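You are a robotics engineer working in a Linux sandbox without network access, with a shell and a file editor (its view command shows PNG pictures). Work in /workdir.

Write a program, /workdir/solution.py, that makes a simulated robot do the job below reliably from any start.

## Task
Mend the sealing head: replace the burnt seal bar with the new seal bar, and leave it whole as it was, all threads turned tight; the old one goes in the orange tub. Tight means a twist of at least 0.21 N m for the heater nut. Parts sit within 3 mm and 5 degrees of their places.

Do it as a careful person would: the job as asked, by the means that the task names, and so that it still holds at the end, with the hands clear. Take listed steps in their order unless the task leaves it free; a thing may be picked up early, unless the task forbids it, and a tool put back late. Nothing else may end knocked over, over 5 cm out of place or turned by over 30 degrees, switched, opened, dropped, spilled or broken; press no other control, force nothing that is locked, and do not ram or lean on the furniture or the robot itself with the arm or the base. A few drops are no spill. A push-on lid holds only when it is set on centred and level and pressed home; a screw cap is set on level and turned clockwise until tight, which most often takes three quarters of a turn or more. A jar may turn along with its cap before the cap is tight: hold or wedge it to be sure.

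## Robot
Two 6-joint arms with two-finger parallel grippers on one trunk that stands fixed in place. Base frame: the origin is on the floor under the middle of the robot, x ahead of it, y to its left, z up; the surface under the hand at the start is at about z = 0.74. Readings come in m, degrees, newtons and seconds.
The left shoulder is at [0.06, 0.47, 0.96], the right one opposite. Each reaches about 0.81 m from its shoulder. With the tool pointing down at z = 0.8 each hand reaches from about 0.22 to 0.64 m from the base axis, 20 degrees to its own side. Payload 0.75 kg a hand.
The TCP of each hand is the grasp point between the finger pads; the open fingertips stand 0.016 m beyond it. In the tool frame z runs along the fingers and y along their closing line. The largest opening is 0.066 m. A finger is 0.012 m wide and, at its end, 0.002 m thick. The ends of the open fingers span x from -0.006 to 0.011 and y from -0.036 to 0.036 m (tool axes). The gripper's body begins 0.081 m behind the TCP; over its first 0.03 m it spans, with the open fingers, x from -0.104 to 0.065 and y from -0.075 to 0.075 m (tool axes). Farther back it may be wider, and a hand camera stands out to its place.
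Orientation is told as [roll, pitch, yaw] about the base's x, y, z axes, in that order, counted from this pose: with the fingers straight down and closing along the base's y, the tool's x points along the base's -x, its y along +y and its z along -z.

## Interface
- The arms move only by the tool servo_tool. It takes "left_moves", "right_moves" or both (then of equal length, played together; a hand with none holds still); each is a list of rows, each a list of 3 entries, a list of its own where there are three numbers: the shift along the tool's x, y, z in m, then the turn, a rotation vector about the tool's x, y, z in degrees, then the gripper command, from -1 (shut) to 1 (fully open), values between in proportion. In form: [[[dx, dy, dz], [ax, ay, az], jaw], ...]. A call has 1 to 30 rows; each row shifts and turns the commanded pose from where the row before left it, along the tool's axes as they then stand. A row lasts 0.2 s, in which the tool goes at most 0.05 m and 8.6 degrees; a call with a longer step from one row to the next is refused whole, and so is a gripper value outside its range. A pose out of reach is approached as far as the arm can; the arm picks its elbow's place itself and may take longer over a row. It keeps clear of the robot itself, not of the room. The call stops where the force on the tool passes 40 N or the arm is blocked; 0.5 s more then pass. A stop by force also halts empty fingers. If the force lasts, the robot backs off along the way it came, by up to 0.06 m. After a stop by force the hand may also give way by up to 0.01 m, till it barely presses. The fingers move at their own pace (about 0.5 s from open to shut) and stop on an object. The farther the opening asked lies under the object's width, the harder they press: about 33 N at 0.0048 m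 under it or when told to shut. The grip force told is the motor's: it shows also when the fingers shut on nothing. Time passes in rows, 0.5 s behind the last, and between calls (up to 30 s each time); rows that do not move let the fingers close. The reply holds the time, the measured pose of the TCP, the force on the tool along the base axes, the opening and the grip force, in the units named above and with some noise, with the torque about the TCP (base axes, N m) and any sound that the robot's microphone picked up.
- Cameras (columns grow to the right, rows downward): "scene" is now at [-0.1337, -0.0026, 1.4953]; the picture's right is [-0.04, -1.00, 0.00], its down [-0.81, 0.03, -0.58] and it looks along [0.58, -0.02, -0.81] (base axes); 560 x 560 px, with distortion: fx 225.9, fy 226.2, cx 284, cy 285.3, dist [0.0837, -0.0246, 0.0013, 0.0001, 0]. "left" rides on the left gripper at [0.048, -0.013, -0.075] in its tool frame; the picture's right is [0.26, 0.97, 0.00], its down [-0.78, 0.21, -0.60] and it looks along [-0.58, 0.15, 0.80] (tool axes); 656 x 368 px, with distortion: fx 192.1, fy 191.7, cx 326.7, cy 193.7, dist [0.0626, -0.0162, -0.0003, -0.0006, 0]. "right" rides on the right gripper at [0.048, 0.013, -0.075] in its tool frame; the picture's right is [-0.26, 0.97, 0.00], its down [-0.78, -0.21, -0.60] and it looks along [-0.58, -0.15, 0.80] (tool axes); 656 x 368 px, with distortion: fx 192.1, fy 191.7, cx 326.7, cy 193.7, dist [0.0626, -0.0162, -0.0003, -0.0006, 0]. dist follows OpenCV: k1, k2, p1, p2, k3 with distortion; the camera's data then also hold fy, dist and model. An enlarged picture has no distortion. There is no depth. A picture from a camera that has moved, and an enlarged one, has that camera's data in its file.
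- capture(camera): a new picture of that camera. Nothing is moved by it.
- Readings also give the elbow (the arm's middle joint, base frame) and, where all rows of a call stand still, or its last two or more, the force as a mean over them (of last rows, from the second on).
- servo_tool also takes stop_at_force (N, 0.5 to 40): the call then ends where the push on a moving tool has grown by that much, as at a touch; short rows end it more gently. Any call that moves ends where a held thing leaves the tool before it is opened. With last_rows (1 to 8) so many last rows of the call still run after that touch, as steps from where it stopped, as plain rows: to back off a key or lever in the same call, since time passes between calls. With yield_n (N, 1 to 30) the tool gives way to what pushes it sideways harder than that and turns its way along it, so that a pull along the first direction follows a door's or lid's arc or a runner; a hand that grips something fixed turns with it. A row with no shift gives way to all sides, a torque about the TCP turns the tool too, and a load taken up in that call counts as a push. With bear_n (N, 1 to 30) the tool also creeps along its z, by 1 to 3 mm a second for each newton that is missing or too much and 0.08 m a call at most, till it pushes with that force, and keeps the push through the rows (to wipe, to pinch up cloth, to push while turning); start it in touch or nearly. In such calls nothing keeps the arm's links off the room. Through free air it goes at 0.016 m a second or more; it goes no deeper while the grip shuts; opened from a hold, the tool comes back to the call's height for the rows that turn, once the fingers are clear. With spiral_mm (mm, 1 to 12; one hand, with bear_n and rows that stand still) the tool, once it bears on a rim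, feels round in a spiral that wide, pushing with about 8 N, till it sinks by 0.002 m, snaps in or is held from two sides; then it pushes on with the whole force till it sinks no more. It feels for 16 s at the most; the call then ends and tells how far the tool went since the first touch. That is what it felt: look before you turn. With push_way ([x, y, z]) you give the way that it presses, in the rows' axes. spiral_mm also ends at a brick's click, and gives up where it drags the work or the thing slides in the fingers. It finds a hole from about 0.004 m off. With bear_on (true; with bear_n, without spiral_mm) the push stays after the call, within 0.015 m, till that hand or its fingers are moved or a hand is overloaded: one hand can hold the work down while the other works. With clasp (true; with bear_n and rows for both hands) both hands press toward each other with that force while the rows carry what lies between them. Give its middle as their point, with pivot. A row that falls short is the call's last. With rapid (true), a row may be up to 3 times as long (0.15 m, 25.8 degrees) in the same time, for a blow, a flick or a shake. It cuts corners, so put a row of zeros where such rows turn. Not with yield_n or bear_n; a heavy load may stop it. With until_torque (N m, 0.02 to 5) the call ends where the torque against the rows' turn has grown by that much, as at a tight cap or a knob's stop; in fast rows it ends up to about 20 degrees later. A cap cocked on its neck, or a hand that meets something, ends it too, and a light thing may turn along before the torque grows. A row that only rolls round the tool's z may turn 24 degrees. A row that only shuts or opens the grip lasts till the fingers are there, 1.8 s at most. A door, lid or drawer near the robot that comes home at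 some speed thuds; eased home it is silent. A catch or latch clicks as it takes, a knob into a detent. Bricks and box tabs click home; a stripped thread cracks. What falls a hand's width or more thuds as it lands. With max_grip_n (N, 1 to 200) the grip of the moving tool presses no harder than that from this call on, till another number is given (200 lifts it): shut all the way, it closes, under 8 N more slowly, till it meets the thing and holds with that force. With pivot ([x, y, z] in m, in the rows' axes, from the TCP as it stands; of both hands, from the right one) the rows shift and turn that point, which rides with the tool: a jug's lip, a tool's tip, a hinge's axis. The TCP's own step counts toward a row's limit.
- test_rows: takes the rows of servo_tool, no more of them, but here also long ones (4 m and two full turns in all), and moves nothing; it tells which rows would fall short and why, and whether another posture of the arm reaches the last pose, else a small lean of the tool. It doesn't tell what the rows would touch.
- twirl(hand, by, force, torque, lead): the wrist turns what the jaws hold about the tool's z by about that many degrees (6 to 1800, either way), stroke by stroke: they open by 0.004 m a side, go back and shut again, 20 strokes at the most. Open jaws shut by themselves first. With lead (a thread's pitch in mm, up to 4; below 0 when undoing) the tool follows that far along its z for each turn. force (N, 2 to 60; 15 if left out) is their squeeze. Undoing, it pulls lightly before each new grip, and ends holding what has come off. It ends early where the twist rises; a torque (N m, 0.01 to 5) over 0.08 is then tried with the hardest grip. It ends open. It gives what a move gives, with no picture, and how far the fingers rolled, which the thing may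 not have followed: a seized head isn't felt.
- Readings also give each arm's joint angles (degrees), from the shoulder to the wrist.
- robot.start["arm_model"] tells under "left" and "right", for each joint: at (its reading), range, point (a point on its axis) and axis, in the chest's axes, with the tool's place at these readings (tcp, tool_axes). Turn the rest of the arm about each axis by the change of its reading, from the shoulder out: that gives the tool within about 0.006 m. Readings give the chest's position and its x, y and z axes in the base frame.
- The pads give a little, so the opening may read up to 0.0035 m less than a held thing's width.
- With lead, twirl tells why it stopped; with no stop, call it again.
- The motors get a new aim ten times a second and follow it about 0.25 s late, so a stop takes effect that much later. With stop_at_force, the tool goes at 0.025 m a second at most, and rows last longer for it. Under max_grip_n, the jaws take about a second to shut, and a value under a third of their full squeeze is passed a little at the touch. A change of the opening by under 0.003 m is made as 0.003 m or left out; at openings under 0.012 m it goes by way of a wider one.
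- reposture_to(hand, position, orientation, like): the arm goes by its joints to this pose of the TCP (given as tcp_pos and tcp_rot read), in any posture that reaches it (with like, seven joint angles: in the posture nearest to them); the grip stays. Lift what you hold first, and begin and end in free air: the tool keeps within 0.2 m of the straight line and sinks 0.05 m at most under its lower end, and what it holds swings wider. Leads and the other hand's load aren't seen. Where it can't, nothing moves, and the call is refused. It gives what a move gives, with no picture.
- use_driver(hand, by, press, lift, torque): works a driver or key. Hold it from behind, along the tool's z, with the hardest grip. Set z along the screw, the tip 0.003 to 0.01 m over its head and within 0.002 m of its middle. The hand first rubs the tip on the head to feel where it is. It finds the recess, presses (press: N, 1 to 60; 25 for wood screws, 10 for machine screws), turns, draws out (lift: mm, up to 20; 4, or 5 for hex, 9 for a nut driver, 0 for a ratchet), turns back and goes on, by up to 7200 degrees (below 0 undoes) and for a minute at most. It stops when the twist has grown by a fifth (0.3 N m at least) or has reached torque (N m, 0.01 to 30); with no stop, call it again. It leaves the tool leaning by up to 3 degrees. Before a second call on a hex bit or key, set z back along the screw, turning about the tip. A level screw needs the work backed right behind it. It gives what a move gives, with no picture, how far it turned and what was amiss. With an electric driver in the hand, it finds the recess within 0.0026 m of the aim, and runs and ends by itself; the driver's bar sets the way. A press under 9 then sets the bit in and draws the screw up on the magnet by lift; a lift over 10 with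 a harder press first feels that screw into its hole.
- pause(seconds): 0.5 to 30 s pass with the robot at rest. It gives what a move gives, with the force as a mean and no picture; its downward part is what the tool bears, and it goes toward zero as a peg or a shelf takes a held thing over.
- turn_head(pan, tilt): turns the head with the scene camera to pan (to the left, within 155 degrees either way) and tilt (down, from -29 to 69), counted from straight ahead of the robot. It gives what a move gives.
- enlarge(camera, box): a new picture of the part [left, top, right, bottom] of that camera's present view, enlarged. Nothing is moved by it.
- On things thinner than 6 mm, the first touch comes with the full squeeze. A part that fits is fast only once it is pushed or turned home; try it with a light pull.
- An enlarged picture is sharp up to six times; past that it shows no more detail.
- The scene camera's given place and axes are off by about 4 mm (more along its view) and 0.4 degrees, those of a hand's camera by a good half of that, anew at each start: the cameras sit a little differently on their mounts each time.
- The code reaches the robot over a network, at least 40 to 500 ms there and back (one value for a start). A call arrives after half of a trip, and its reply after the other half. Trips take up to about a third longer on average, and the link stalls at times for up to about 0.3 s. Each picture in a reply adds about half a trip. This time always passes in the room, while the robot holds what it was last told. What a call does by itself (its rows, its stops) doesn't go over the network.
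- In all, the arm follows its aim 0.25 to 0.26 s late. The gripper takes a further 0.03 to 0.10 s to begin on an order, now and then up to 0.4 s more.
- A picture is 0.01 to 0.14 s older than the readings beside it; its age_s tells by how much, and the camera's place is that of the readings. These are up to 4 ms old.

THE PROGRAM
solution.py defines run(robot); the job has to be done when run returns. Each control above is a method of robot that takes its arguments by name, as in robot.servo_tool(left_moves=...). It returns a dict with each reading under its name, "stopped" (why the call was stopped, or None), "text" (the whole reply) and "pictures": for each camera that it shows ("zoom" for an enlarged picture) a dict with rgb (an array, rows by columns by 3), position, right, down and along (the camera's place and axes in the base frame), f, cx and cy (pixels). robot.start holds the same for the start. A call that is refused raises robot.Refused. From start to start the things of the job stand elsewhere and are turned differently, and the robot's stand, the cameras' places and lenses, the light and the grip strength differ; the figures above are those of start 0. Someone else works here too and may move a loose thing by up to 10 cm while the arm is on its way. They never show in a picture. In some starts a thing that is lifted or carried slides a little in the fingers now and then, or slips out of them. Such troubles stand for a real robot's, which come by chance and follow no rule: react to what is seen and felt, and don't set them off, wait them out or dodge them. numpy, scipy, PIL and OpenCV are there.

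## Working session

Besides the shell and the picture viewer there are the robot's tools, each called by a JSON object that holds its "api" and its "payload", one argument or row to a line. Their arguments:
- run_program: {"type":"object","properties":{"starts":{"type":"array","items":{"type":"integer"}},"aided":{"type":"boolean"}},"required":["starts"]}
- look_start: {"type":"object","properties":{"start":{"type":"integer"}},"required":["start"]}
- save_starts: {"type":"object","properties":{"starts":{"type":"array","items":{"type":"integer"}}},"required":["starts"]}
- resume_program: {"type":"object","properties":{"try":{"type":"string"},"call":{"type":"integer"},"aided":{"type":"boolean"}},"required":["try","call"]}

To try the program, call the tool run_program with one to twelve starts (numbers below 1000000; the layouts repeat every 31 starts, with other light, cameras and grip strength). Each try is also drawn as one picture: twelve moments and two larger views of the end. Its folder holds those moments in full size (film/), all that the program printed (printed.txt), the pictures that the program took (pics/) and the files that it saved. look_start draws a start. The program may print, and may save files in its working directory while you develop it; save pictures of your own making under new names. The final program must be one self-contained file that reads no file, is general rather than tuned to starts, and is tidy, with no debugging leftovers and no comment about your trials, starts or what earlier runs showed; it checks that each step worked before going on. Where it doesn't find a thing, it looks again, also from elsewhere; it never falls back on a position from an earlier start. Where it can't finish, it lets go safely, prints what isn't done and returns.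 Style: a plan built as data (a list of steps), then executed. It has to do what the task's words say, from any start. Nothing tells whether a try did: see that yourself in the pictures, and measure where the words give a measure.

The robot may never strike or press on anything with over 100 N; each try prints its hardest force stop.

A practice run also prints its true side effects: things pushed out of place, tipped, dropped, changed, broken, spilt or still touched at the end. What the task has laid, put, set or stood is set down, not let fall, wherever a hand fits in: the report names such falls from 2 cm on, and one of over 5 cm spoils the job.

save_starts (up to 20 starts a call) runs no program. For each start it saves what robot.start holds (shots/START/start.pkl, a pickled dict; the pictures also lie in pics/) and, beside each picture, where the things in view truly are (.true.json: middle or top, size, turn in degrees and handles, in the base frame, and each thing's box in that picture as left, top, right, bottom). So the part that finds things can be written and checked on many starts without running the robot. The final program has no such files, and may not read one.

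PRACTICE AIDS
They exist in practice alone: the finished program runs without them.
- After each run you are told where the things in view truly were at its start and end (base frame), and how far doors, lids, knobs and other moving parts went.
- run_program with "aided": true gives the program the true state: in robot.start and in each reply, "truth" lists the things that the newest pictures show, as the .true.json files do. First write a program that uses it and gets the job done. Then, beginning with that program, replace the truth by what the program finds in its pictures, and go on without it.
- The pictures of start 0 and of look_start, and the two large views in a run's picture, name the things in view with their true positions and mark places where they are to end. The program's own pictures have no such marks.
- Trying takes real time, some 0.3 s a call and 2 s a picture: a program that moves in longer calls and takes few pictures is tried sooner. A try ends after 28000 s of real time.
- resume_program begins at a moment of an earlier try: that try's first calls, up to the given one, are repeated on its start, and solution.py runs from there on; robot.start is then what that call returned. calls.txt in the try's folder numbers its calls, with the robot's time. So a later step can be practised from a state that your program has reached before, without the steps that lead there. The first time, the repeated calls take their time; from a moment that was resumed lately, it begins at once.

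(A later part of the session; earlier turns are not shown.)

```bash
cd /workdir; cat src/a_*.py src/b_*.py
```

```text
"""Mend the sealing head: swap the burnt seal bar for the new one and put the head together again.

The head is drawn to a place that both arms reach, taken apart, rebuilt and pushed back. Things are
found by colour from above, then measured by fitting their outlines in enlarged hand-camera
pictures; the same fits correct the arms' readings. The job is the list PLAN at the end.
Units are metres and radians unless a name or a comment says otherwise.
"""
from contextlib import suppress
from dataclasses import dataclass

import cv2
import numpy as np
from scipy.optimize import least_squares
from scipy.spatial import ConvexHull
from scipy.spatial.transform import Rotation

TABLE = 0.74
DEG = np.pi / 180
DOWN = np.diag([-1.0, 1.0, -1.0])


class Trouble(Exception):
    """A step did not work; it may be tried again."""


class Setback(Exception):
    """The head has been put together wrongly, and has to come apart again."""


# ---------------------------------------------------------------- poses

def turn(vector):
    return Rotation.from_rotvec(vector).as_matrix()


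def rotvec(R):
    return Rotation.from_matrix(R[:3, :3]).as_rotvec()


def pose(p=(0, 0, 0), R=np.eye(3)):
    T = np.eye(4)
    T[:3, :3], T[:3, 3] = R, p
    return T


def level(x, y, z, yaw=0.0):
    return pose((x, y, z), turn([0, 0, yaw]))


def inv(T):
    return pose(-T[:3, :3].T @ T[:3, 3], T[:3, :3].T)


def apply(T, points):
    return np.asarray(points, float) @ T[:3, :3].T + T[:3, 3]


def raised(T, dz):
    return pose((0, 0, dz)) @ T


def backed(T, distance):
    """A tool's pose drawn back along its fingers."""
    return T @ pose((0, 0, -distance))


def at_height(T, z):
    return raised(T, z - T[2, 3])


def yaw_of(T):
    return np.arctan2(T[1, 0], T[0, 0])


def tilt_of(T):
    return np.arccos(min(1.0, abs(T[2, 2])))


def wrap(angle):
    return (angle + np.pi) % (2 * np.pi) - np.pi


def gap(A, B):
    """The shift and the turn, in base axes, that take B to A."""
    return np.r_[A[:3, 3] - B[:3, 3], rotvec(A[:3, :3] @ B[:3, :3].T)]


def norm(v):
    return np.linalg.norm(v, axis=-1)


# ---------------------------------------------------------------- arms

STILL = ((0, 0, 0), (0, 0, 0))
FINEST = 0.0004          # the size of a pixel on a thing; finer pictures only add knurls and grain


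class Chain:
    """Kinematics of one arm, from the model that the robot gives."""
    JOINTS = [0, 1, 3, 4, 5, 6]

    def __init__(self, model, chest):
        axes = np.array(model["axis"])[self.JOINTS]
        mirror = -np.sign(axes[0, 2])
        self.signs = np.array([mirror, 1, 1, mirror, 1, mirror])
        self.axes = axes * (self.signs / norm(axes))[:, None]
        self.zero = self.angles(model["at"])
        self.points = np.array(model["point"])[self.JOINTS] + chest
        self.tool = pose(np.array(model["tcp"]) + chest, turn(rotvec(np.array(model["tool_axes"]).T)))
        self.shoulder = self.points[1]

    def angles(self, readings):
        """Joint angles, counted the same way round on both arms."""
        return np.array(readings)[self.JOINTS] * self.signs * DEG

    def forward(self, q):
        """The tool's pose and the Jacobian."""
        T, lines = np.eye(4), []
        for point, axis, R in zip(self.points, self.axes, turn(self.axes * (q - self.zero)[:, None])):
            lines.append((apply(T, point), T[:3, :3] @ axis))
            T = T @ pose(point - R @ point, R)
        T = T @ self.tool
        points, axes = np.array(lines).transpose(1, 0, 2)
        return T, np.c_[np.cross(axes, T[:3, 3] - points), axes].T

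    def fk(self, q):
        return self.forward(q)[0]

    def ik(self, T, q):
        q = np.array(q, float)
        for _ in range(40):
            F, J = self.forward(q)
            error = gap(T, F)
            if np.abs(error).max() < 1e-6:
                break
            step = np.linalg.solve(J.T @ J + 1e-6 * np.eye(6), J.T @ error)
            q += step * min(1, 0.5 / np.abs(step).max())
        return q

    def posture(self, T):
        """Elbow-up joint angles for a pose that points roughly down."""
        dx, dy = T[:2, 3] - self.shoulder[:2]
        bearing = -np.arctan2(dy, dx)
        q = np.array([bearing, 0.3, 1.3, 0, 1.4, 0])
        q[5] = wrap(yaw_of(T) - yaw_of(self.fk(q)))
        q = self.ik(T, q)
        q[5] = wrap(q[5])
        return q

    def span(self, T):
        """How far the wrist is from the shoulder at this pose."""
        return norm(T[:3, 3] - 0.2 * T[:3, 2] - self.shoulder)

    def within_reach(self, T):
        """The pose itself, or leaning outward just so far that the arm need not be stretched straight."""
        axis = np.cross(T[:3, 3] - self.shoulder, [0, 0, 1])
        for lean in np.arange(0, 20, 0.5) * DEG:
            leaning = pose(T[:3, 3], turn(lean * axis / norm(axis)) @ T[:3, :3])
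            if self.span(leaning) < 0.596:
                return leaning
        raise Trouble("the place is out of reach")


class Arm:
    """One arm. Its poses are true ones: the readings corrected by joint offsets found by sight.

    Friction leaves each joint behind its command by a lag that depends on the way it last moved.
    The lags are learnt from every move and added to the next commands.
    """
    LAG_PER_REACH = np.array([[0, -1.8, 0, 0, 0, 0], [0, -4.5, 0, 0, 0, 0]]) * DEG
    STIFFNESS = np.array([200, 200, 200, 100, 100, 100])       # N m per radian

    def __init__(self, job, side):
        self.job, self.side = job, side
        start = job.reading
        self.chain = Chain(start["arm_model"][side], np.array(start["chest position"]))
        self.command, self.anchored = self.read(), False
        self.opening = 0.066
        self.offsets = np.zeros(6)
        self.lags = np.array([[0.15, -0.2, 0, 0.2, 0.3, 0.2], [-0.15, -2.8, -0.9, -0.2, -0.25, -0.25]]) * DEG
        self.lens = View(start["pictures"][side])
        self.mount = inv(self.read()) @ self.lens.pose
        self.mount_shift = np.eye(4)
        self.sighted = False
        self.load, self.held, self.gauge = None, None, 0.0

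    def get(self, name):
        return np.array(self.job.reading[f"{self.side}_{name}"])

    def read(self):
        return pose(self.get("tcp_pos"), Rotation.from_euler("xyz", self.get("tcp_rot") * DEG).as_matrix() @ DOWN)

    def joints(self):
        return self.chain.ik(self.read(), self.chain.angles(self.get("joint angles")))

    def pose(self):
        return self.chain.fk(self.joints() + self.offsets)

    def width(self):
        return float(self.get("grip_width"))

    def carried(self):
        """The pose of the part in the hand."""
        return self.pose() @ self.held

    def distance(self, T):
        return norm(T[:2, 3] - self.chain.shoulder[:2])

    def lag_table(self, q):
        return self.lags + self.LAG_PER_REACH * (self.distance(self.chain.fk(q)) - 0.55)

    def lag(self):
        q = self.joints()
        return self.chain.ik(self.command, q) - q

    def neutral(self):
        """The command in the middle of the friction band, at which the arm neither pushes nor creeps."""
        q = self.joints()
        return self.chain.fk(q + self.lag_table(q).mean(0))

    def anchor(self):
        """At the start and after a stop the command is only roughly known; naming a pose makes it exact."""
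        T = self.neutral()
        angles = Rotation.from_matrix(T[:3, :3] @ DOWN).as_euler("xyz", degrees=True)
        with suppress(self.job.robot.Refused):
            reply = self.job.call("reposture_to", hand=self.side, position=T[:3, 3].tolist(),
                                  orientation=angles.tolist(), like=self.get("joint angles").tolist())
            self.command, self.anchored = T, not reply["stopped"]

    def deflection(self, q, force):
        """How far the commands have to lead the joints for the tool to push with this force."""
        return self.chain.forward(q)[1][:3].T @ force / self.STIFFNESS

    def play(self, rows, **options):
        """Play rows of (shift, turn); tell whether they ran to their end."""
        jaw = float(np.clip(self.opening / 0.033 - 1, -1, 1))
        for i in range(0, len(rows), 30):
            moves = [[list(map(float, shift)), [float(a / DEG) for a in by], jaw] for shift, by in rows[i:i + 30]]
            if self.job.call("servo_tool", **{self.side + "_moves": moves}, **options)["stopped"]:
                self.command, self.anchored = self.read(), False
                return False
        for shift, by in rows:
            self.command = self.command @ pose(shift, turn(by))
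        return True

    def follow(self, poses, **options):
        """Command these poses, in the frame of the readings, one after the other."""
        rows, A = [], self.command
        for B in poses:
            step = inv(A) @ B
            shift, by = step[:3, 3], rotvec(step)
            n = int(max(norm(shift) / 0.048, norm(by) / (8.4 * DEG))) + 1
            rows += [(turn(by * i / n).T @ shift / n, by / n) for i in range(n)]
            A = B
        return self.play(rows, **options)

    def move(self, T, pace=0.03, free=True, force=(0, 0, 0)):
        """Go to a true pose along a straight line, `pace` metres a row; only a free move must get there."""
        if not self.anchored and self.pose()[2, 3] > TABLE + 0.11:
            self.anchor()
        chain, q0, T = self.chain, self.joints(), self.chain.within_reach(T)
        start = chain.fk(q0 + self.offsets)
        q1 = chain.posture(T) - self.offsets
        if abs(wrap(q1[5] - q0[5])) < 0.1:
            q1[5] = q0[5] + wrap(q1[5] - q0[5])
        n = int(max(norm(gap(T, start)[:3]) / pace, norm(gap(T, start)[3:]) / (8 * DEG),
                    abs(q1[5] - q0[5] - q1[0] + q0[0]) / (8 * DEG))) + 1
        lag, q, way, poses = self.lag(), q0, np.zeros(6), []
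        if np.any(force):
            lag = self.lag_table(q).mean(0)
        for s in np.arange(1, n + 1) / n:
            between = q0 + s * (q1 - q0) + self.offsets
            F = pose(start[:3, 3] + s * (T[:3, 3] - start[:3, 3]), chain.fk(between)[:3, :3])
            step = chain.ik(F, between) - self.offsets - q
            moving = np.abs(step) > 0.1 * DEG / n
            way = np.where(moving, np.sign(step), way)
            before, lag = lag, np.where(moving, np.where(step > 0, *self.lag_table(q + step)), lag)
            if not poses and np.abs(lag - before).max() > 0.5 * DEG:
                poses.append(chain.fk(q + before + 0.85 * (lag - before) + self.deflection(q, force)))
            q = q + step
            poses.append(chain.fk(q + lag + self.deflection(q, force)))
        done = self.follow(poses)
        if free:
            if not done or norm(gap(self.pose(), T)[:3]) > 0.03:
                raise Trouble(f"the {self.side} arm was stopped on its way")
            self.learn(q0, way)

    def learn(self, q0, way):
        q, lag = self.joints(), self.lag()
        table = self.lag_table(q)
        for j in np.flatnonzero((q - q0) * way * self.anchored > 0.2 * DEG):
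            k = int(way[j] < 0)
            surprise = np.clip(lag[j] - table[k, j], -1.5 * DEG, 1.5 * DEG)
            self.lags[[k, 1 - k], j] += np.array([0.45, 0.25]) * surprise

    def settle(self, T, across=0.0006, along=0.002, tries=6):
        """Creep up to a true pose; the stiffly running waist and shoulder rest where they can."""
        chain = self.chain
        weights = 1 / np.array([3e-4, 3e-4, 6e-4, 0.5 * DEG, 0.5 * DEG, 0.3 * DEG])
        for _ in range(tries):
            q = self.joints()
            F, J = chain.forward(q + self.offsets)
            error = gap(T, F)
            if norm(error[:2]) < across and abs(error[2]) < along and abs(error[5]) < 0.4 * DEG \
                    and norm(error[3:5]) < DEG:
                return True
            if abs(error[2]) < along / 2:
                error[2] = 0
            free = np.abs(np.linalg.solve(J, error)) > np.array([0.12, 0.45, 0, 0, 0, 0]) * DEG
            step = np.zeros(6)
            step[free] = np.linalg.lstsq(weights[:, None] * J[:, free], weights * error, rcond=None)[0]
            way = np.sign(step) * (np.abs(step) > 0.06 * DEG)
            lag, (forth, back) = self.lag(), 0.8 * self.lag_table(q)
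            lag = np.where(way > 0, np.maximum(lag, forth), np.where(way < 0, np.minimum(lag, back), lag))
            if not self.follow([chain.fk(q + step * np.abs(way) + lag)]):
                break
            self.learn(q, way)
        return False

    def relax(self):
        self.follow([self.neutral()])

    def wiggle(self, down=10, aside=10):
        """Press down while a sideways push goes round twice and fades; both in newtons."""
        q, share = self.joints(), np.linspace(0, 1, 17)
        lag = self.lag_table(q).mean(0)
        lag[1] = self.lag_table(q)[0, 1]
        pushes = aside * np.minimum(1, 2 - 2 * share) * np.exp(4j * np.pi * share)
        self.follow([self.chain.fk(q + lag + self.deflection(q, (p.real, p.imag, -down))) for p in pushes])

    def grip(self, opening):
        self.opening = opening
        self.play([STILL])

    def roll(self, to, opening, sink=0.0, pace=24 * DEG, **options):
        """Set the fingers, then turn the wrist alone; its angle grows anticlockwise as seen from above."""
        angle = to - self.joints()[5] - self.lag()[5]
        n = int(abs(angle) / pace + 0.01) + 1
        rows = [STILL] * (opening != self.opening) + [((0, 0, sink / n), (0, 0, -angle / n))] * n
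        self.opening = opening
        return self.play(rows, **options)

    def view(self, points, margin):
        """An enlarged picture of where these points should be, placed by the true pose."""
        tool = self.pose()
        self.lens.pose = tool @ self.mount_shift @ self.mount
        view = self.job.enlarge(self.side, self.lens, points, margin)
        view.pose = tool @ self.mount_shift @ inv(self.read()) @ view.pose
        view.shrink(min(1, apply(inv(view.pose), points)[:, 2].mean() / view.f[0] / FINEST))
        return view
```

```bash
cd /workdir; cat src/c_*.py src/d_*.py src/e_*.py
```

```text
# ---------------------------------------------------------------- outlines in pictures

SMALL_TWISTS = np.array([0, -4, 4]) * DEG


class View:
    """A picture with its camera."""

    def __init__(self, picture):
        self.rgb = np.asarray(picture["rgb"])
        self.size = np.array(self.rgb.shape[1::-1])
        axes = np.array([picture["right"], picture["down"], picture["along"]]).T
        self.pose = pose(picture["position"], turn(rotvec(axes)))
        self.f = np.array([picture["f"], picture.get("fy") or picture["f"]])
        self.centre = np.array([picture["cx"], picture["cy"]])
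        self.dist = picture.get("dist")
        self.channels = {}

    def shrink(self, factor):
        size = np.round(self.size * factor).astype(int)
        self.rgb = cv2.resize(self.rgb, tuple(map(int, size)), interpolation=cv2.INTER_AREA)
        self.f, self.centre = self.f * size / self.size, (self.centre + 0.5) * size / self.size - 0.5
        self.size = size

    def pixels(self, points):
        """Where points given in the camera's frame show."""
        n = points[..., :2] / np.maximum(points[..., 2:], 1e-3)
        if self.dist is not None:
            r = np.minimum((n * n).sum(-1, keepdims=True), 4.5)
            n = n * (1 + r * (self.dist[0] + r * self.dist[1]))
        return n * self.f + self.centre

    def channel(self, name):
        """A measure of colour that drops where a thing of that colour ends; "any" has three that change."""
        if name not in self.channels:
            r, g, b = cv2.split(cv2.GaussianBlur(self.rgb.astype(np.float32) / 255, (0, 0), 0.8))
            total = r + g + b + 0.2
            self.channels[name] = np.dstack({
                "red": lambda: [3 * (r - g) / total],
                "not red": lambda: [3 * (g - r) / total],
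                "yellow": lambda: [4 * (np.minimum(r, g) - b) / total],
                "warm": lambda: [2 * (r - b) / total],
                "not green": lambda: [6 * ((r + b) / 2 - g) / total],
                "dark": lambda: [-0.7 * np.log(total)],
                "any": lambda: [0.7 * np.log(total), 2 * (r - g) / total, 2 * (b - g) / total],
            }[name]())
        return self.channels[name]


def sample(image, uv):
    uv = uv.astype(np.float32)
    return np.atleast_3d(cv2.remap(image, uv[..., 0], uv[..., 1], cv2.INTER_LINEAR, borderMode=cv2.BORDER_REPLICATE))


def size_of(change):
    return change[..., 0] if change.shape[-1] == 1 else norm(change)


class Solid:
    """A convex piece of a thing. Its outline is sought in a colour channel, if it names one."""

    def __init__(self, points, channel=None, weight=1.0, opaque=True, keep=None):
        self.points, self.channel, self.weight, self.keep = np.asarray(points, float), channel, weight, keep
        self.planes = np.unique(ConvexHull(self.points).equations.round(7), axis=0) if opaque else None

    def hides(self, eye, points):
        normals, distances = self.planes[:, :3], self.planes[:, 3] - 0.0007
        slope = (points - eye) @ normals.T
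        with np.errstate(divide="ignore", invalid="ignore"):
            t = -(normals @ eye + distances) / slope
        enter, leave = np.where(slope < 0, t, -np.inf).max(1), np.where(slope > 0, t, np.inf).min(1)
        return (enter < leave) & (enter < 1 - 0.003 / norm(points - eye)) & (leave > 0)


def placed(solids, T, seen=False):
    """The solids at another pose; unless `seen`, they only hide things."""
    return [Solid(apply(T, s.points), s.channel if seen else None, s.weight, s.planes is not None)
            for s in solids if seen or s.planes is not None]


def corners_of(solids):
    return np.vstack([solid.points for solid in solids])


def outline(view, M, solids, spacing):
    """For each solid: the visible points of its outline, their pixels, outward normals and worths.

    Points on long sides are worth less, so that corners and screws get their say.
    """
    eye, found = inv(M)[:3, 3], []
    for solid in solids:
        X = apply(M, solid.points)
        if solid.channel is None or X[:, 2].min() < 0.005:
            continue
        flat = X[:, :2] / X[:, 2:] * view.f
        a = cv2.convexHull(flat.astype(np.float32), returnPoints=False).ravel()
        b = np.roll(a, -1)
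        lengths = norm(flat[b] - flat[a])
        run = np.r_[0, np.cumsum(lengths)]
        count = int(np.clip(run[-1] / spacing, 8, 400))
        along = (np.arange(count) + 0.5) / count * run[-1]
        k = np.searchsorted(run, along) - 1
        share = ((along - run[k]) / lengths[k])[:, None]
        points = solid.points[a[k]] * (1 - share) + solid.points[b[k]] * share
        normals = (flat[b[k]] - flat[a[k]])[:, ::-1] * [1, -1] / lengths[k, None]
        uv = view.pixels(apply(M, points))
        visible = ((uv > 4) & (uv < view.size - 5)).all(1)
        if solid.keep:
            visible &= solid.keep(points)
        for other in solids:
            if other is not solid and other.planes is not None and visible.any():
                visible[visible] = ~other.hides(eye, points[visible])
        if visible.any():
            side = np.round(np.arctan2(*normals[visible].T) / (45 * DEG)).astype(int) % 8
            worth = solid.weight * np.minimum(1, np.sqrt(25 / spacing / np.bincount(side)[side]))
            found.append((solid, points[visible], uv[visible], normals[visible], worth))
    return found


def edges(image, uv, normals, reach):
    """The offset and the strength of the best drop along each normal."""
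    step, half = (0.5, 3) if reach < 8 else (1.0, 2)
    s = np.arange(-reach - 3, reach + 3.01, step)
    line, tangents = uv[:, None] + s[:, None] * normals[:, None], normals[:, None, ::-1] * [-1, 1]
    profile = sum(sample(image, line + side * tangents) for side in (-1.5, 0, 1.5)) / 3
    drop, s = size_of(profile[:, :-2 * half] - profile[:, 2 * half:]), s[half:-half]
    i = np.clip((drop * np.exp(-0.5 * (s / reach) ** 2)).argmax(1), 1, len(s) - 2)
    a, b, c = (drop[np.arange(len(drop)), i + k] for k in (-1, 0, 1))
    peak = np.clip(0.5 * (a - c) / np.minimum(a - 2 * b + c, -1e-6), -1, 1)
    return s[i] + peak * step, np.where((b >= a) & (b >= c), b, 0)


def fit(view, T, solids, slack, reaches=(12, 6, 3, 3), start=None):
    """The pose near T at which the solids' outlines lie on edges, and the share that does.

    `slack` is how far the pose may be off, along and about the thing's own axes.
    """
    M, prior = inv(view.pose) @ T, np.diag(1 / np.square(slack))
    x = np.zeros(6) if start is None else np.r_[(inv(T) @ start)[:3, 3], rotvec(inv(T) @ start)]
    for reach in reaches:
        found = outline(view, M @ pose(x[:3], turn(x[3:])), solids, 5.0)
        if not found:
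            return T, 0.0
        points, uv, normals, worth = (np.concatenate([f[k] for f in found]) for k in (1, 2, 3, 4))
        offset, strength = np.hstack([edges(view.channel(s.channel), u, n, reach) for s, _, u, n, _ in found])
        trust, targets = worth * np.clip((strength - 0.06) / 0.12, 0, 1), uv + offset[:, None] * normals

        def misses(x):
            return ((view.pixels(apply(M @ pose(x[:3], turn(x[3:])), points)) - targets) * normals).sum(1)

        for k in range(4):
            miss = misses(x)
            J = np.array([misses(x + 1e-6 * e) - miss for e in np.eye(6)]).T / 1e-6
            scale = max(0.7, reach / (2 + 1.5 * k))
            w = trust / (1 + (miss / scale) ** 2) ** 2 / (3 * scale) ** 2
            x = x - np.linalg.solve(J.T @ (J * w[:, None]) + prior, J.T @ (w * miss) + prior @ x)
    return T @ pose(x[:3], turn(x[3:])), float(trust[np.abs(misses(x)) < 1.5].sum() / max(worth.sum(), 15))


def guesses(view, T, solids, spread, twists, count=4):
    """The best poses among those with the thing shifted across the view and turned on its foot."""
    reach = spread * view.f[0]
    step = max(1.5, reach / 22)
    shifts = np.stack(np.meshgrid(*[np.arange(-reach, reach + 0.01, step)] * 2), -1)
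    slopes, peaks = {}, []
    for twist in twists:
        M = inv(view.pose) @ T @ level(0, 0, 0, twist)
        score = np.zeros(shifts.shape[:2], np.float32)
        for solid, points, uv, normals, worth in outline(view, M, solids, 8.0):
            if solid.channel not in slopes:
                soft = cv2.GaussianBlur(view.channel(solid.channel), (0, 0), step)
                slopes[solid.channel] = [cv2.Sobel(soft, -1, 1 - k, k, scale=-step / 3.2) for k in (0, 1)]
            places = uv[:, None] + shifts.reshape(-1, 2) * M[2, 3] / apply(M, points)[:, None, 2:]
            drop = sum(sample(slopes[solid.channel][k], places) * normals[:, k, None, None] for k in (0, 1))
            score += (worth @ (np.clip(size_of(drop), -0.1, 0.3) - 0.1)).reshape(score.shape)
        tops = np.argwhere(score >= cv2.dilate(score, np.ones((5, 5))))
        peaks += [(score[i, j], shifts[i, j], M) for i, j in tops]
    peaks.sort(key=lambda peak: -peak[0])
    return [view.pose @ pose(np.r_[shift / view.f * M[2, 3], 0]) @ M for _, shift, M in peaks[:count]]


def best(results):
    return max(results, key=lambda result: result[1])


def search(view, T, solids, slack, spread, twists=(0,), count=4):
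    """The best fit within `spread`, as an angle seen from the camera, of the pose T."""
    return best(fit(view, T, solids, slack, start=S) for S in [T] + guesses(view, T, solids, spread, twists, count))


# ---------------------------------------------------------------- shapes
# Each thing's frame lies in the middle of its underside, with x along it and z up.

def box(half_x, ys, zs, chamfer=0.0):
    lo, hi = np.array([-half_x, ys[0], zs[0]]), np.array([half_x, ys[1], zs[1] + 1e-5])
    signs = np.array([[a, b, c] for a in (-1, 1) for b in (-1, 1) for c in (-1, 1)])
    return np.vstack([(lo + hi) / 2 + signs * ((hi - lo) / 2 - chamfer * (1 - axis))
                      for axis in np.eye(3)[:3 if chamfer else 1]])


def ring(x, y, radius, zs, n=16):
    a = np.arange(n) * 2 * np.pi / n
    return np.vstack([np.c_[x + radius * np.cos(a), y + radius * np.sin(a), np.full(n, z)] for z in zs])


def mark(points, channel, weight=1.0):
    return Solid(points, channel, weight, opaque=False)


def fingers(width):
    """The fingers in the tool's frame, as things that hide others."""
    rows = [(0.016, -0.0021, 0.0077, 0.0, 0.002), (-0.02, -0.0155, 0.0143, 0.0036, 0.019),
            (-0.06, -0.03, 0.025, 0.0036, 0.035)]
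    points = np.array([[x, y + width / 2, z] for z, *xy in rows for x in xy[:2] for y in xy[2:]])
    return [Solid(points * [1, side, 1]) for side in (-1, 1)]


def fingertips(width):
    return [Solid(s.points[:8], "dark", opaque=False, keep=lambda p: p[:, 2] > -0.016) for s in fingers(width)]


def screws(xs, y, z, radius, channel):
    return [mark(ring(x, y, radius, [z], 12), channel) for x in xs]


def bar(channel):
    return [Solid(box(0.0293, (-0.0118, 0.0118), (0.0008, 0.0194), 0.0004), channel),
            mark(box(0.029, (-0.0115, 0.0115), (0.0196, 0.0196)), "any"),
            *screws((-0.018, 0.018), 0, 0.0199, 0.0024, "any")]


STUD_X, STUD_TOP = 0.0541, 0.076
CARRIER = [
    mark(box(0.086, (-0.0485, 0.0485), (0.0197, 0.0197)), "not green", 0.15),
    mark(box(0.04, (-0.0411, -0.0315), (0.0221, 0.0221)), "yellow"),
    Solid(box(0.021, (0.034, 0.046), (0.022, 0.031))),
    *screws((-0.014, 0, 0.014), 0.0398, 0.0311, 0.0023, "yellow"),
    *[Solid(ring(x, 0, 0.0038, [0.022, 0.0755], 8)) for x in (-STUD_X, STUD_X)],
    *[mark(ring(x, 0, 0.003, [STUD_TOP]), "any", 2.0) for x in (-STUD_X, STUD_X)],
]
POCKET = [Solid(box(half_x, ys, (0.022, 0.0288), 0.001) + [side * x, 0, 0], "red", 0.6)
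          for side in (-1, 1) for x, half_x, ys in [(0.02315, 0.00785, (0.0131, 0.0172)),
                                                    (0.02315, 0.00785, (-0.0172, -0.0131)),
                                                    (0.03375, 0.00275, (-0.0172, 0.0172))]]
BLOCK = [
    Solid(box(0.07, (-0.0147, 0.0147), (-0.0007, 0.0184)), "red"),
    Solid(box(0.0305, (-0.0114, 0.0114), (0.018, 0.0265), 0.002), "not red", 0.5),
    *screws((-0.02, 0.02), 0, 0.0269, 0.0026, "yellow"),
    *screws((-STUD_X, STUD_X), 0, 0.0184, 0.0048, "not red"),
]
NUT = [Solid(ring(0, 0, 0.0149, [0.001, 0.018], 24), "any", 0.5), mark(ring(0, 0, 0.0149, [0.018], 24), "any"),
       mark(ring(0, 0, 0.0042, [0.018]), "any", 2.0)]
TUB = [mark(np.vstack([ring(x, y, 0.01, [0.001, 0.035]) for x in (-0.065, 0.065) for y in (-0.045, 0.045)]), "warm")]


def gold(light, red, blue):
    return (blue < -0.08) & (red > -0.06) & (red < -0.7 * blue)


def orange(light, red, blue):
    return (red > 0.1) & (blue < -0.4 * red) & (red > -0.6 * blue) & (light > 0.1)


def scarlet(light, red, blue):
    return (red > 0.35) & (blue > -0.4 * red)


def brown(light, red, blue):
    return (light < 0.1) & (red > 0.03) & (blue < 0)


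def steel(light, red, blue):
    return (light > 0.2) & (np.hypot(red, blue) < 0.15)


def painted(light, red, blue):
    return scarlet(light, red, blue) | gold(light, red, blue) & (blue < -0.3)


@dataclass(eq=False)
class Thing:
    """Something on the table, and what is known of it."""
    name: str
    solids: list
    colour: object                # tells its colour in the map
    length: float                 # half its length
    patch: float                  # half the width of its coloured patch
    repeats: int                  # how often its shape repeats in a full turn
    rating: float = 0.5           # the least rating at which it counts as found
    alone: bool = True            # small, so that free ground shows around it
    width: float = 0.0            # between the fingers
    grip: float = 0.0             # height of the grasp point over its underside
    seat: tuple = (0, 0, 0)       # its place in the head
    entry: float = 0.0            # the height over its seat at which it first meets the head
    thread: float = 0.0           # the last part of that height, which it is screwed down
    close_fit: bool = False       # it has next to no play in its seat
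    rise: float = 0.0             # how far it now stands over its seat
    to_go: float = 0.0            # the angle by which it is yet to be run down
    fitted: bool = False          # in the head, as against lying at `pose`
    pose: np.ndarray = None       # as if it lay level
    lean: np.ndarray = None       # from there to how it truly lies, if a hand camera has seen that

    def twists(self, most=180):
        """The turns of up to so many degrees at which it looks different."""
        return np.array([a for a in range(-most, most + 1, 10) if -180 < a * self.repeats <= 180]) * DEG

    def lies_at(self, T):
        return (self.pose is not None and norm(T[:2, 3] - self.pose[:2, 3]) < 0.025
                and abs(wrap((yaw_of(T) - yaw_of(self.pose)) * self.repeats)) < 12 * DEG * self.repeats)


def make_things():
    nut = dict(solids=NUT, colour=steel, length=0.0145, patch=0.008, repeats=36, rating=0.9,
               width=0.0284, grip=0.02, entry=0.016, thread=0.007, fitted=True)
    seal = dict(length=0.03, patch=0.008, repeats=2, width=0.0234, grip=0.024, seat=(0, 0, 0.022), entry=0.007,
                close_fit=True)
    return {thing.name: thing for thing in (
        Thing("head", CARRIER, painted, 0.085, 0.012, 1, alone=False),
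        Thing("tub", TUB, orange, 0.075, 0.03, 2, alone=False),
        Thing("heater block", BLOCK, scarlet, 0.07, 0.008, 2, width=0.0294, grip=0.021, seat=(0, 0, 0.042),
              entry=0.034, fitted=True),
        Thing("burnt bar", bar("dark"), brown, fitted=True, **seal),
        Thing("new bar", bar("yellow"), gold, **seal),
        Thing("left nut", seat=(-STUD_X, 0, 0.06), **nut),
        Thing("right nut", seat=(STUD_X, 0, 0.06), **nut))}


# ---------------------------------------------------------------- the table from above

def disc(cells):
    return cv2.getStructuringElement(cv2.MORPH_ELLIPSE, (cells, cells))


class Survey:
    """A map of the table, made of three enlarged pictures of the scene camera."""
    CELL, FAR, LEFT = 0.002, 0.74, 0.56
    STRIPS = np.array([-0.36, 0.0, 0.36])

    def __init__(self, views):
        self.views = views
        y, x = np.meshgrid(np.arange(self.LEFT, -self.LEFT, -self.CELL), np.arange(self.FAR, 0.16, -self.CELL))
        self.points = np.dstack([x, y, np.full_like(x, TABLE)])
        colour = np.choose(np.abs(y[..., None] - self.STRIPS).argmin(-1)[..., None], [
            sample(view.channel("any"), view.pixels(apply(inv(view.pose), self.points))) for view in views])
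        self.colour = colour = cv2.GaussianBlur(colour, (0, 0), 1.0)
        tint = -colour[..., 1:].mean(-1)
        usual = np.median(tint[tint > 0.06])
        green = (tint > 0.3 * usual) & (colour[..., 1] < -0.1 * usual)
        self.green = cv2.morphologyEx(green.astype(np.uint8), cv2.MORPH_OPEN, disc(5))
        self.top = cv2.fillConvexPoly(np.zeros_like(self.green), cv2.convexHull(cv2.findNonZero(self.green)), 1)
        slope = norm(np.dstack(np.gradient(colour * [0.5, 1, 1], axis=(0, 1))))
        even = cv2.morphologyEx(((slope < 0.012) & (self.green < self.top)).astype(np.uint8), cv2.MORPH_OPEN, disc(5))
        _, labels, stats, _ = cv2.connectedComponentsWithStats(even)
        board = even & (stats[labels, cv2.CC_STAT_AREA] > 0.03 / self.CELL ** 2)
        self.ground = self.green | board
        self.room = self.distances(self.ground)

    def distances(self, mask):
        return cv2.distanceTransform(np.pad(mask, 1), cv2.DIST_L2, 5)[1:-1, 1:-1] * self.CELL

    def cells(self, points):
        return ([self.LEFT, self.FAR] - np.asarray(points)[..., 1::-1]) / self.CELL

    def read(self, layer, points):
        return sample(layer, self.cells(points))[..., 0]

    def view_of(self, T):
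        return self.views[np.abs(T[1, 3] - self.STRIPS).argmin()]

    def along_rays(self, points, z):
        """The points at height z that the scene camera sees in the same place."""
        eye = self.views[0].pose[:3, 3]
        return eye + (points - eye) * (z - eye[2]) / (points[..., 2:] - eye[2])

    def blurred(self, mask, width):
        return cv2.GaussianBlur(mask.astype(np.float32), (0, 0), width / self.CELL)

    def cover(self, points):
        """The cells that a thing with these corners hides, with a margin."""
        hull = cv2.convexHull(self.cells(self.along_rays(points, TABLE)).astype(np.int32))
        return cv2.dilate(cv2.fillConvexPoly(np.zeros_like(self.top), hull, 1), disc(13)) > 0

    def patches(self, thing, skipped):
        """For each cell: how much of the thing's colour lies about it."""
        share = self.blurred(thing.colour(*cv2.split(self.colour)) & (self.ground < self.top) & ~skipped, thing.patch)
        return share * (self.blurred(self.ground, 0.03) > 0.3) if thing.alone else share

    def refine(self, T, solids):
        """The best pose on the table close to T, and the share of the outline that shows there."""
        T, score = search(self.view_of(T), T, solids, [0.01, 0.01, 0.001, 0.01, 0.01, 0.3], 0.015, SMALL_TWISTS, 2)
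        return level(*T[:2, 3], TABLE, yaw_of(T)), score

    def find(self, thing, solids, skipped):
        """The poses at which a thing may lie, the likeliest first: its outline is tried on patches of its colour."""
        patches, found = self.patches(thing, skipped), []
        places = self.along_rays(self.points, TABLE + corners_of(solids)[:, 2].max() / 2)
        for _ in range(6):
            peak = np.unravel_index(patches.argmax(), patches.shape)
            if patches[peak] < 0.12:
                break
            T = level(*places[peak][:2], TABLE)
            rough = [level(*self.along_rays(guess[:3, 3], TABLE), yaw_of(guess))
                     for guess in guesses(self.view_of(T), T, solids, 0.015 + 0.6 * thing.length, thing.twists())]
            T, score = best(self.refine(T, solids) for T in rough)
            if thing.repeats == 1:
                T, score = best([(T, score), self.refine(T @ level(0, 0, 0, np.pi), solids)])
            found.append((T, score + patches[peak] / 2))
            patches[norm(places - places[peak]) < 0.02 + thing.length] = 0
        return sorted(found, key=lambda result: -result[1])

    def clearance(self, corners):
        """How far each cell is from all that stands on the green, but for the thing with these corners."""
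        return self.distances(self.green | (self.distances(self.top) < 0.01) | self.cover(corners))
```

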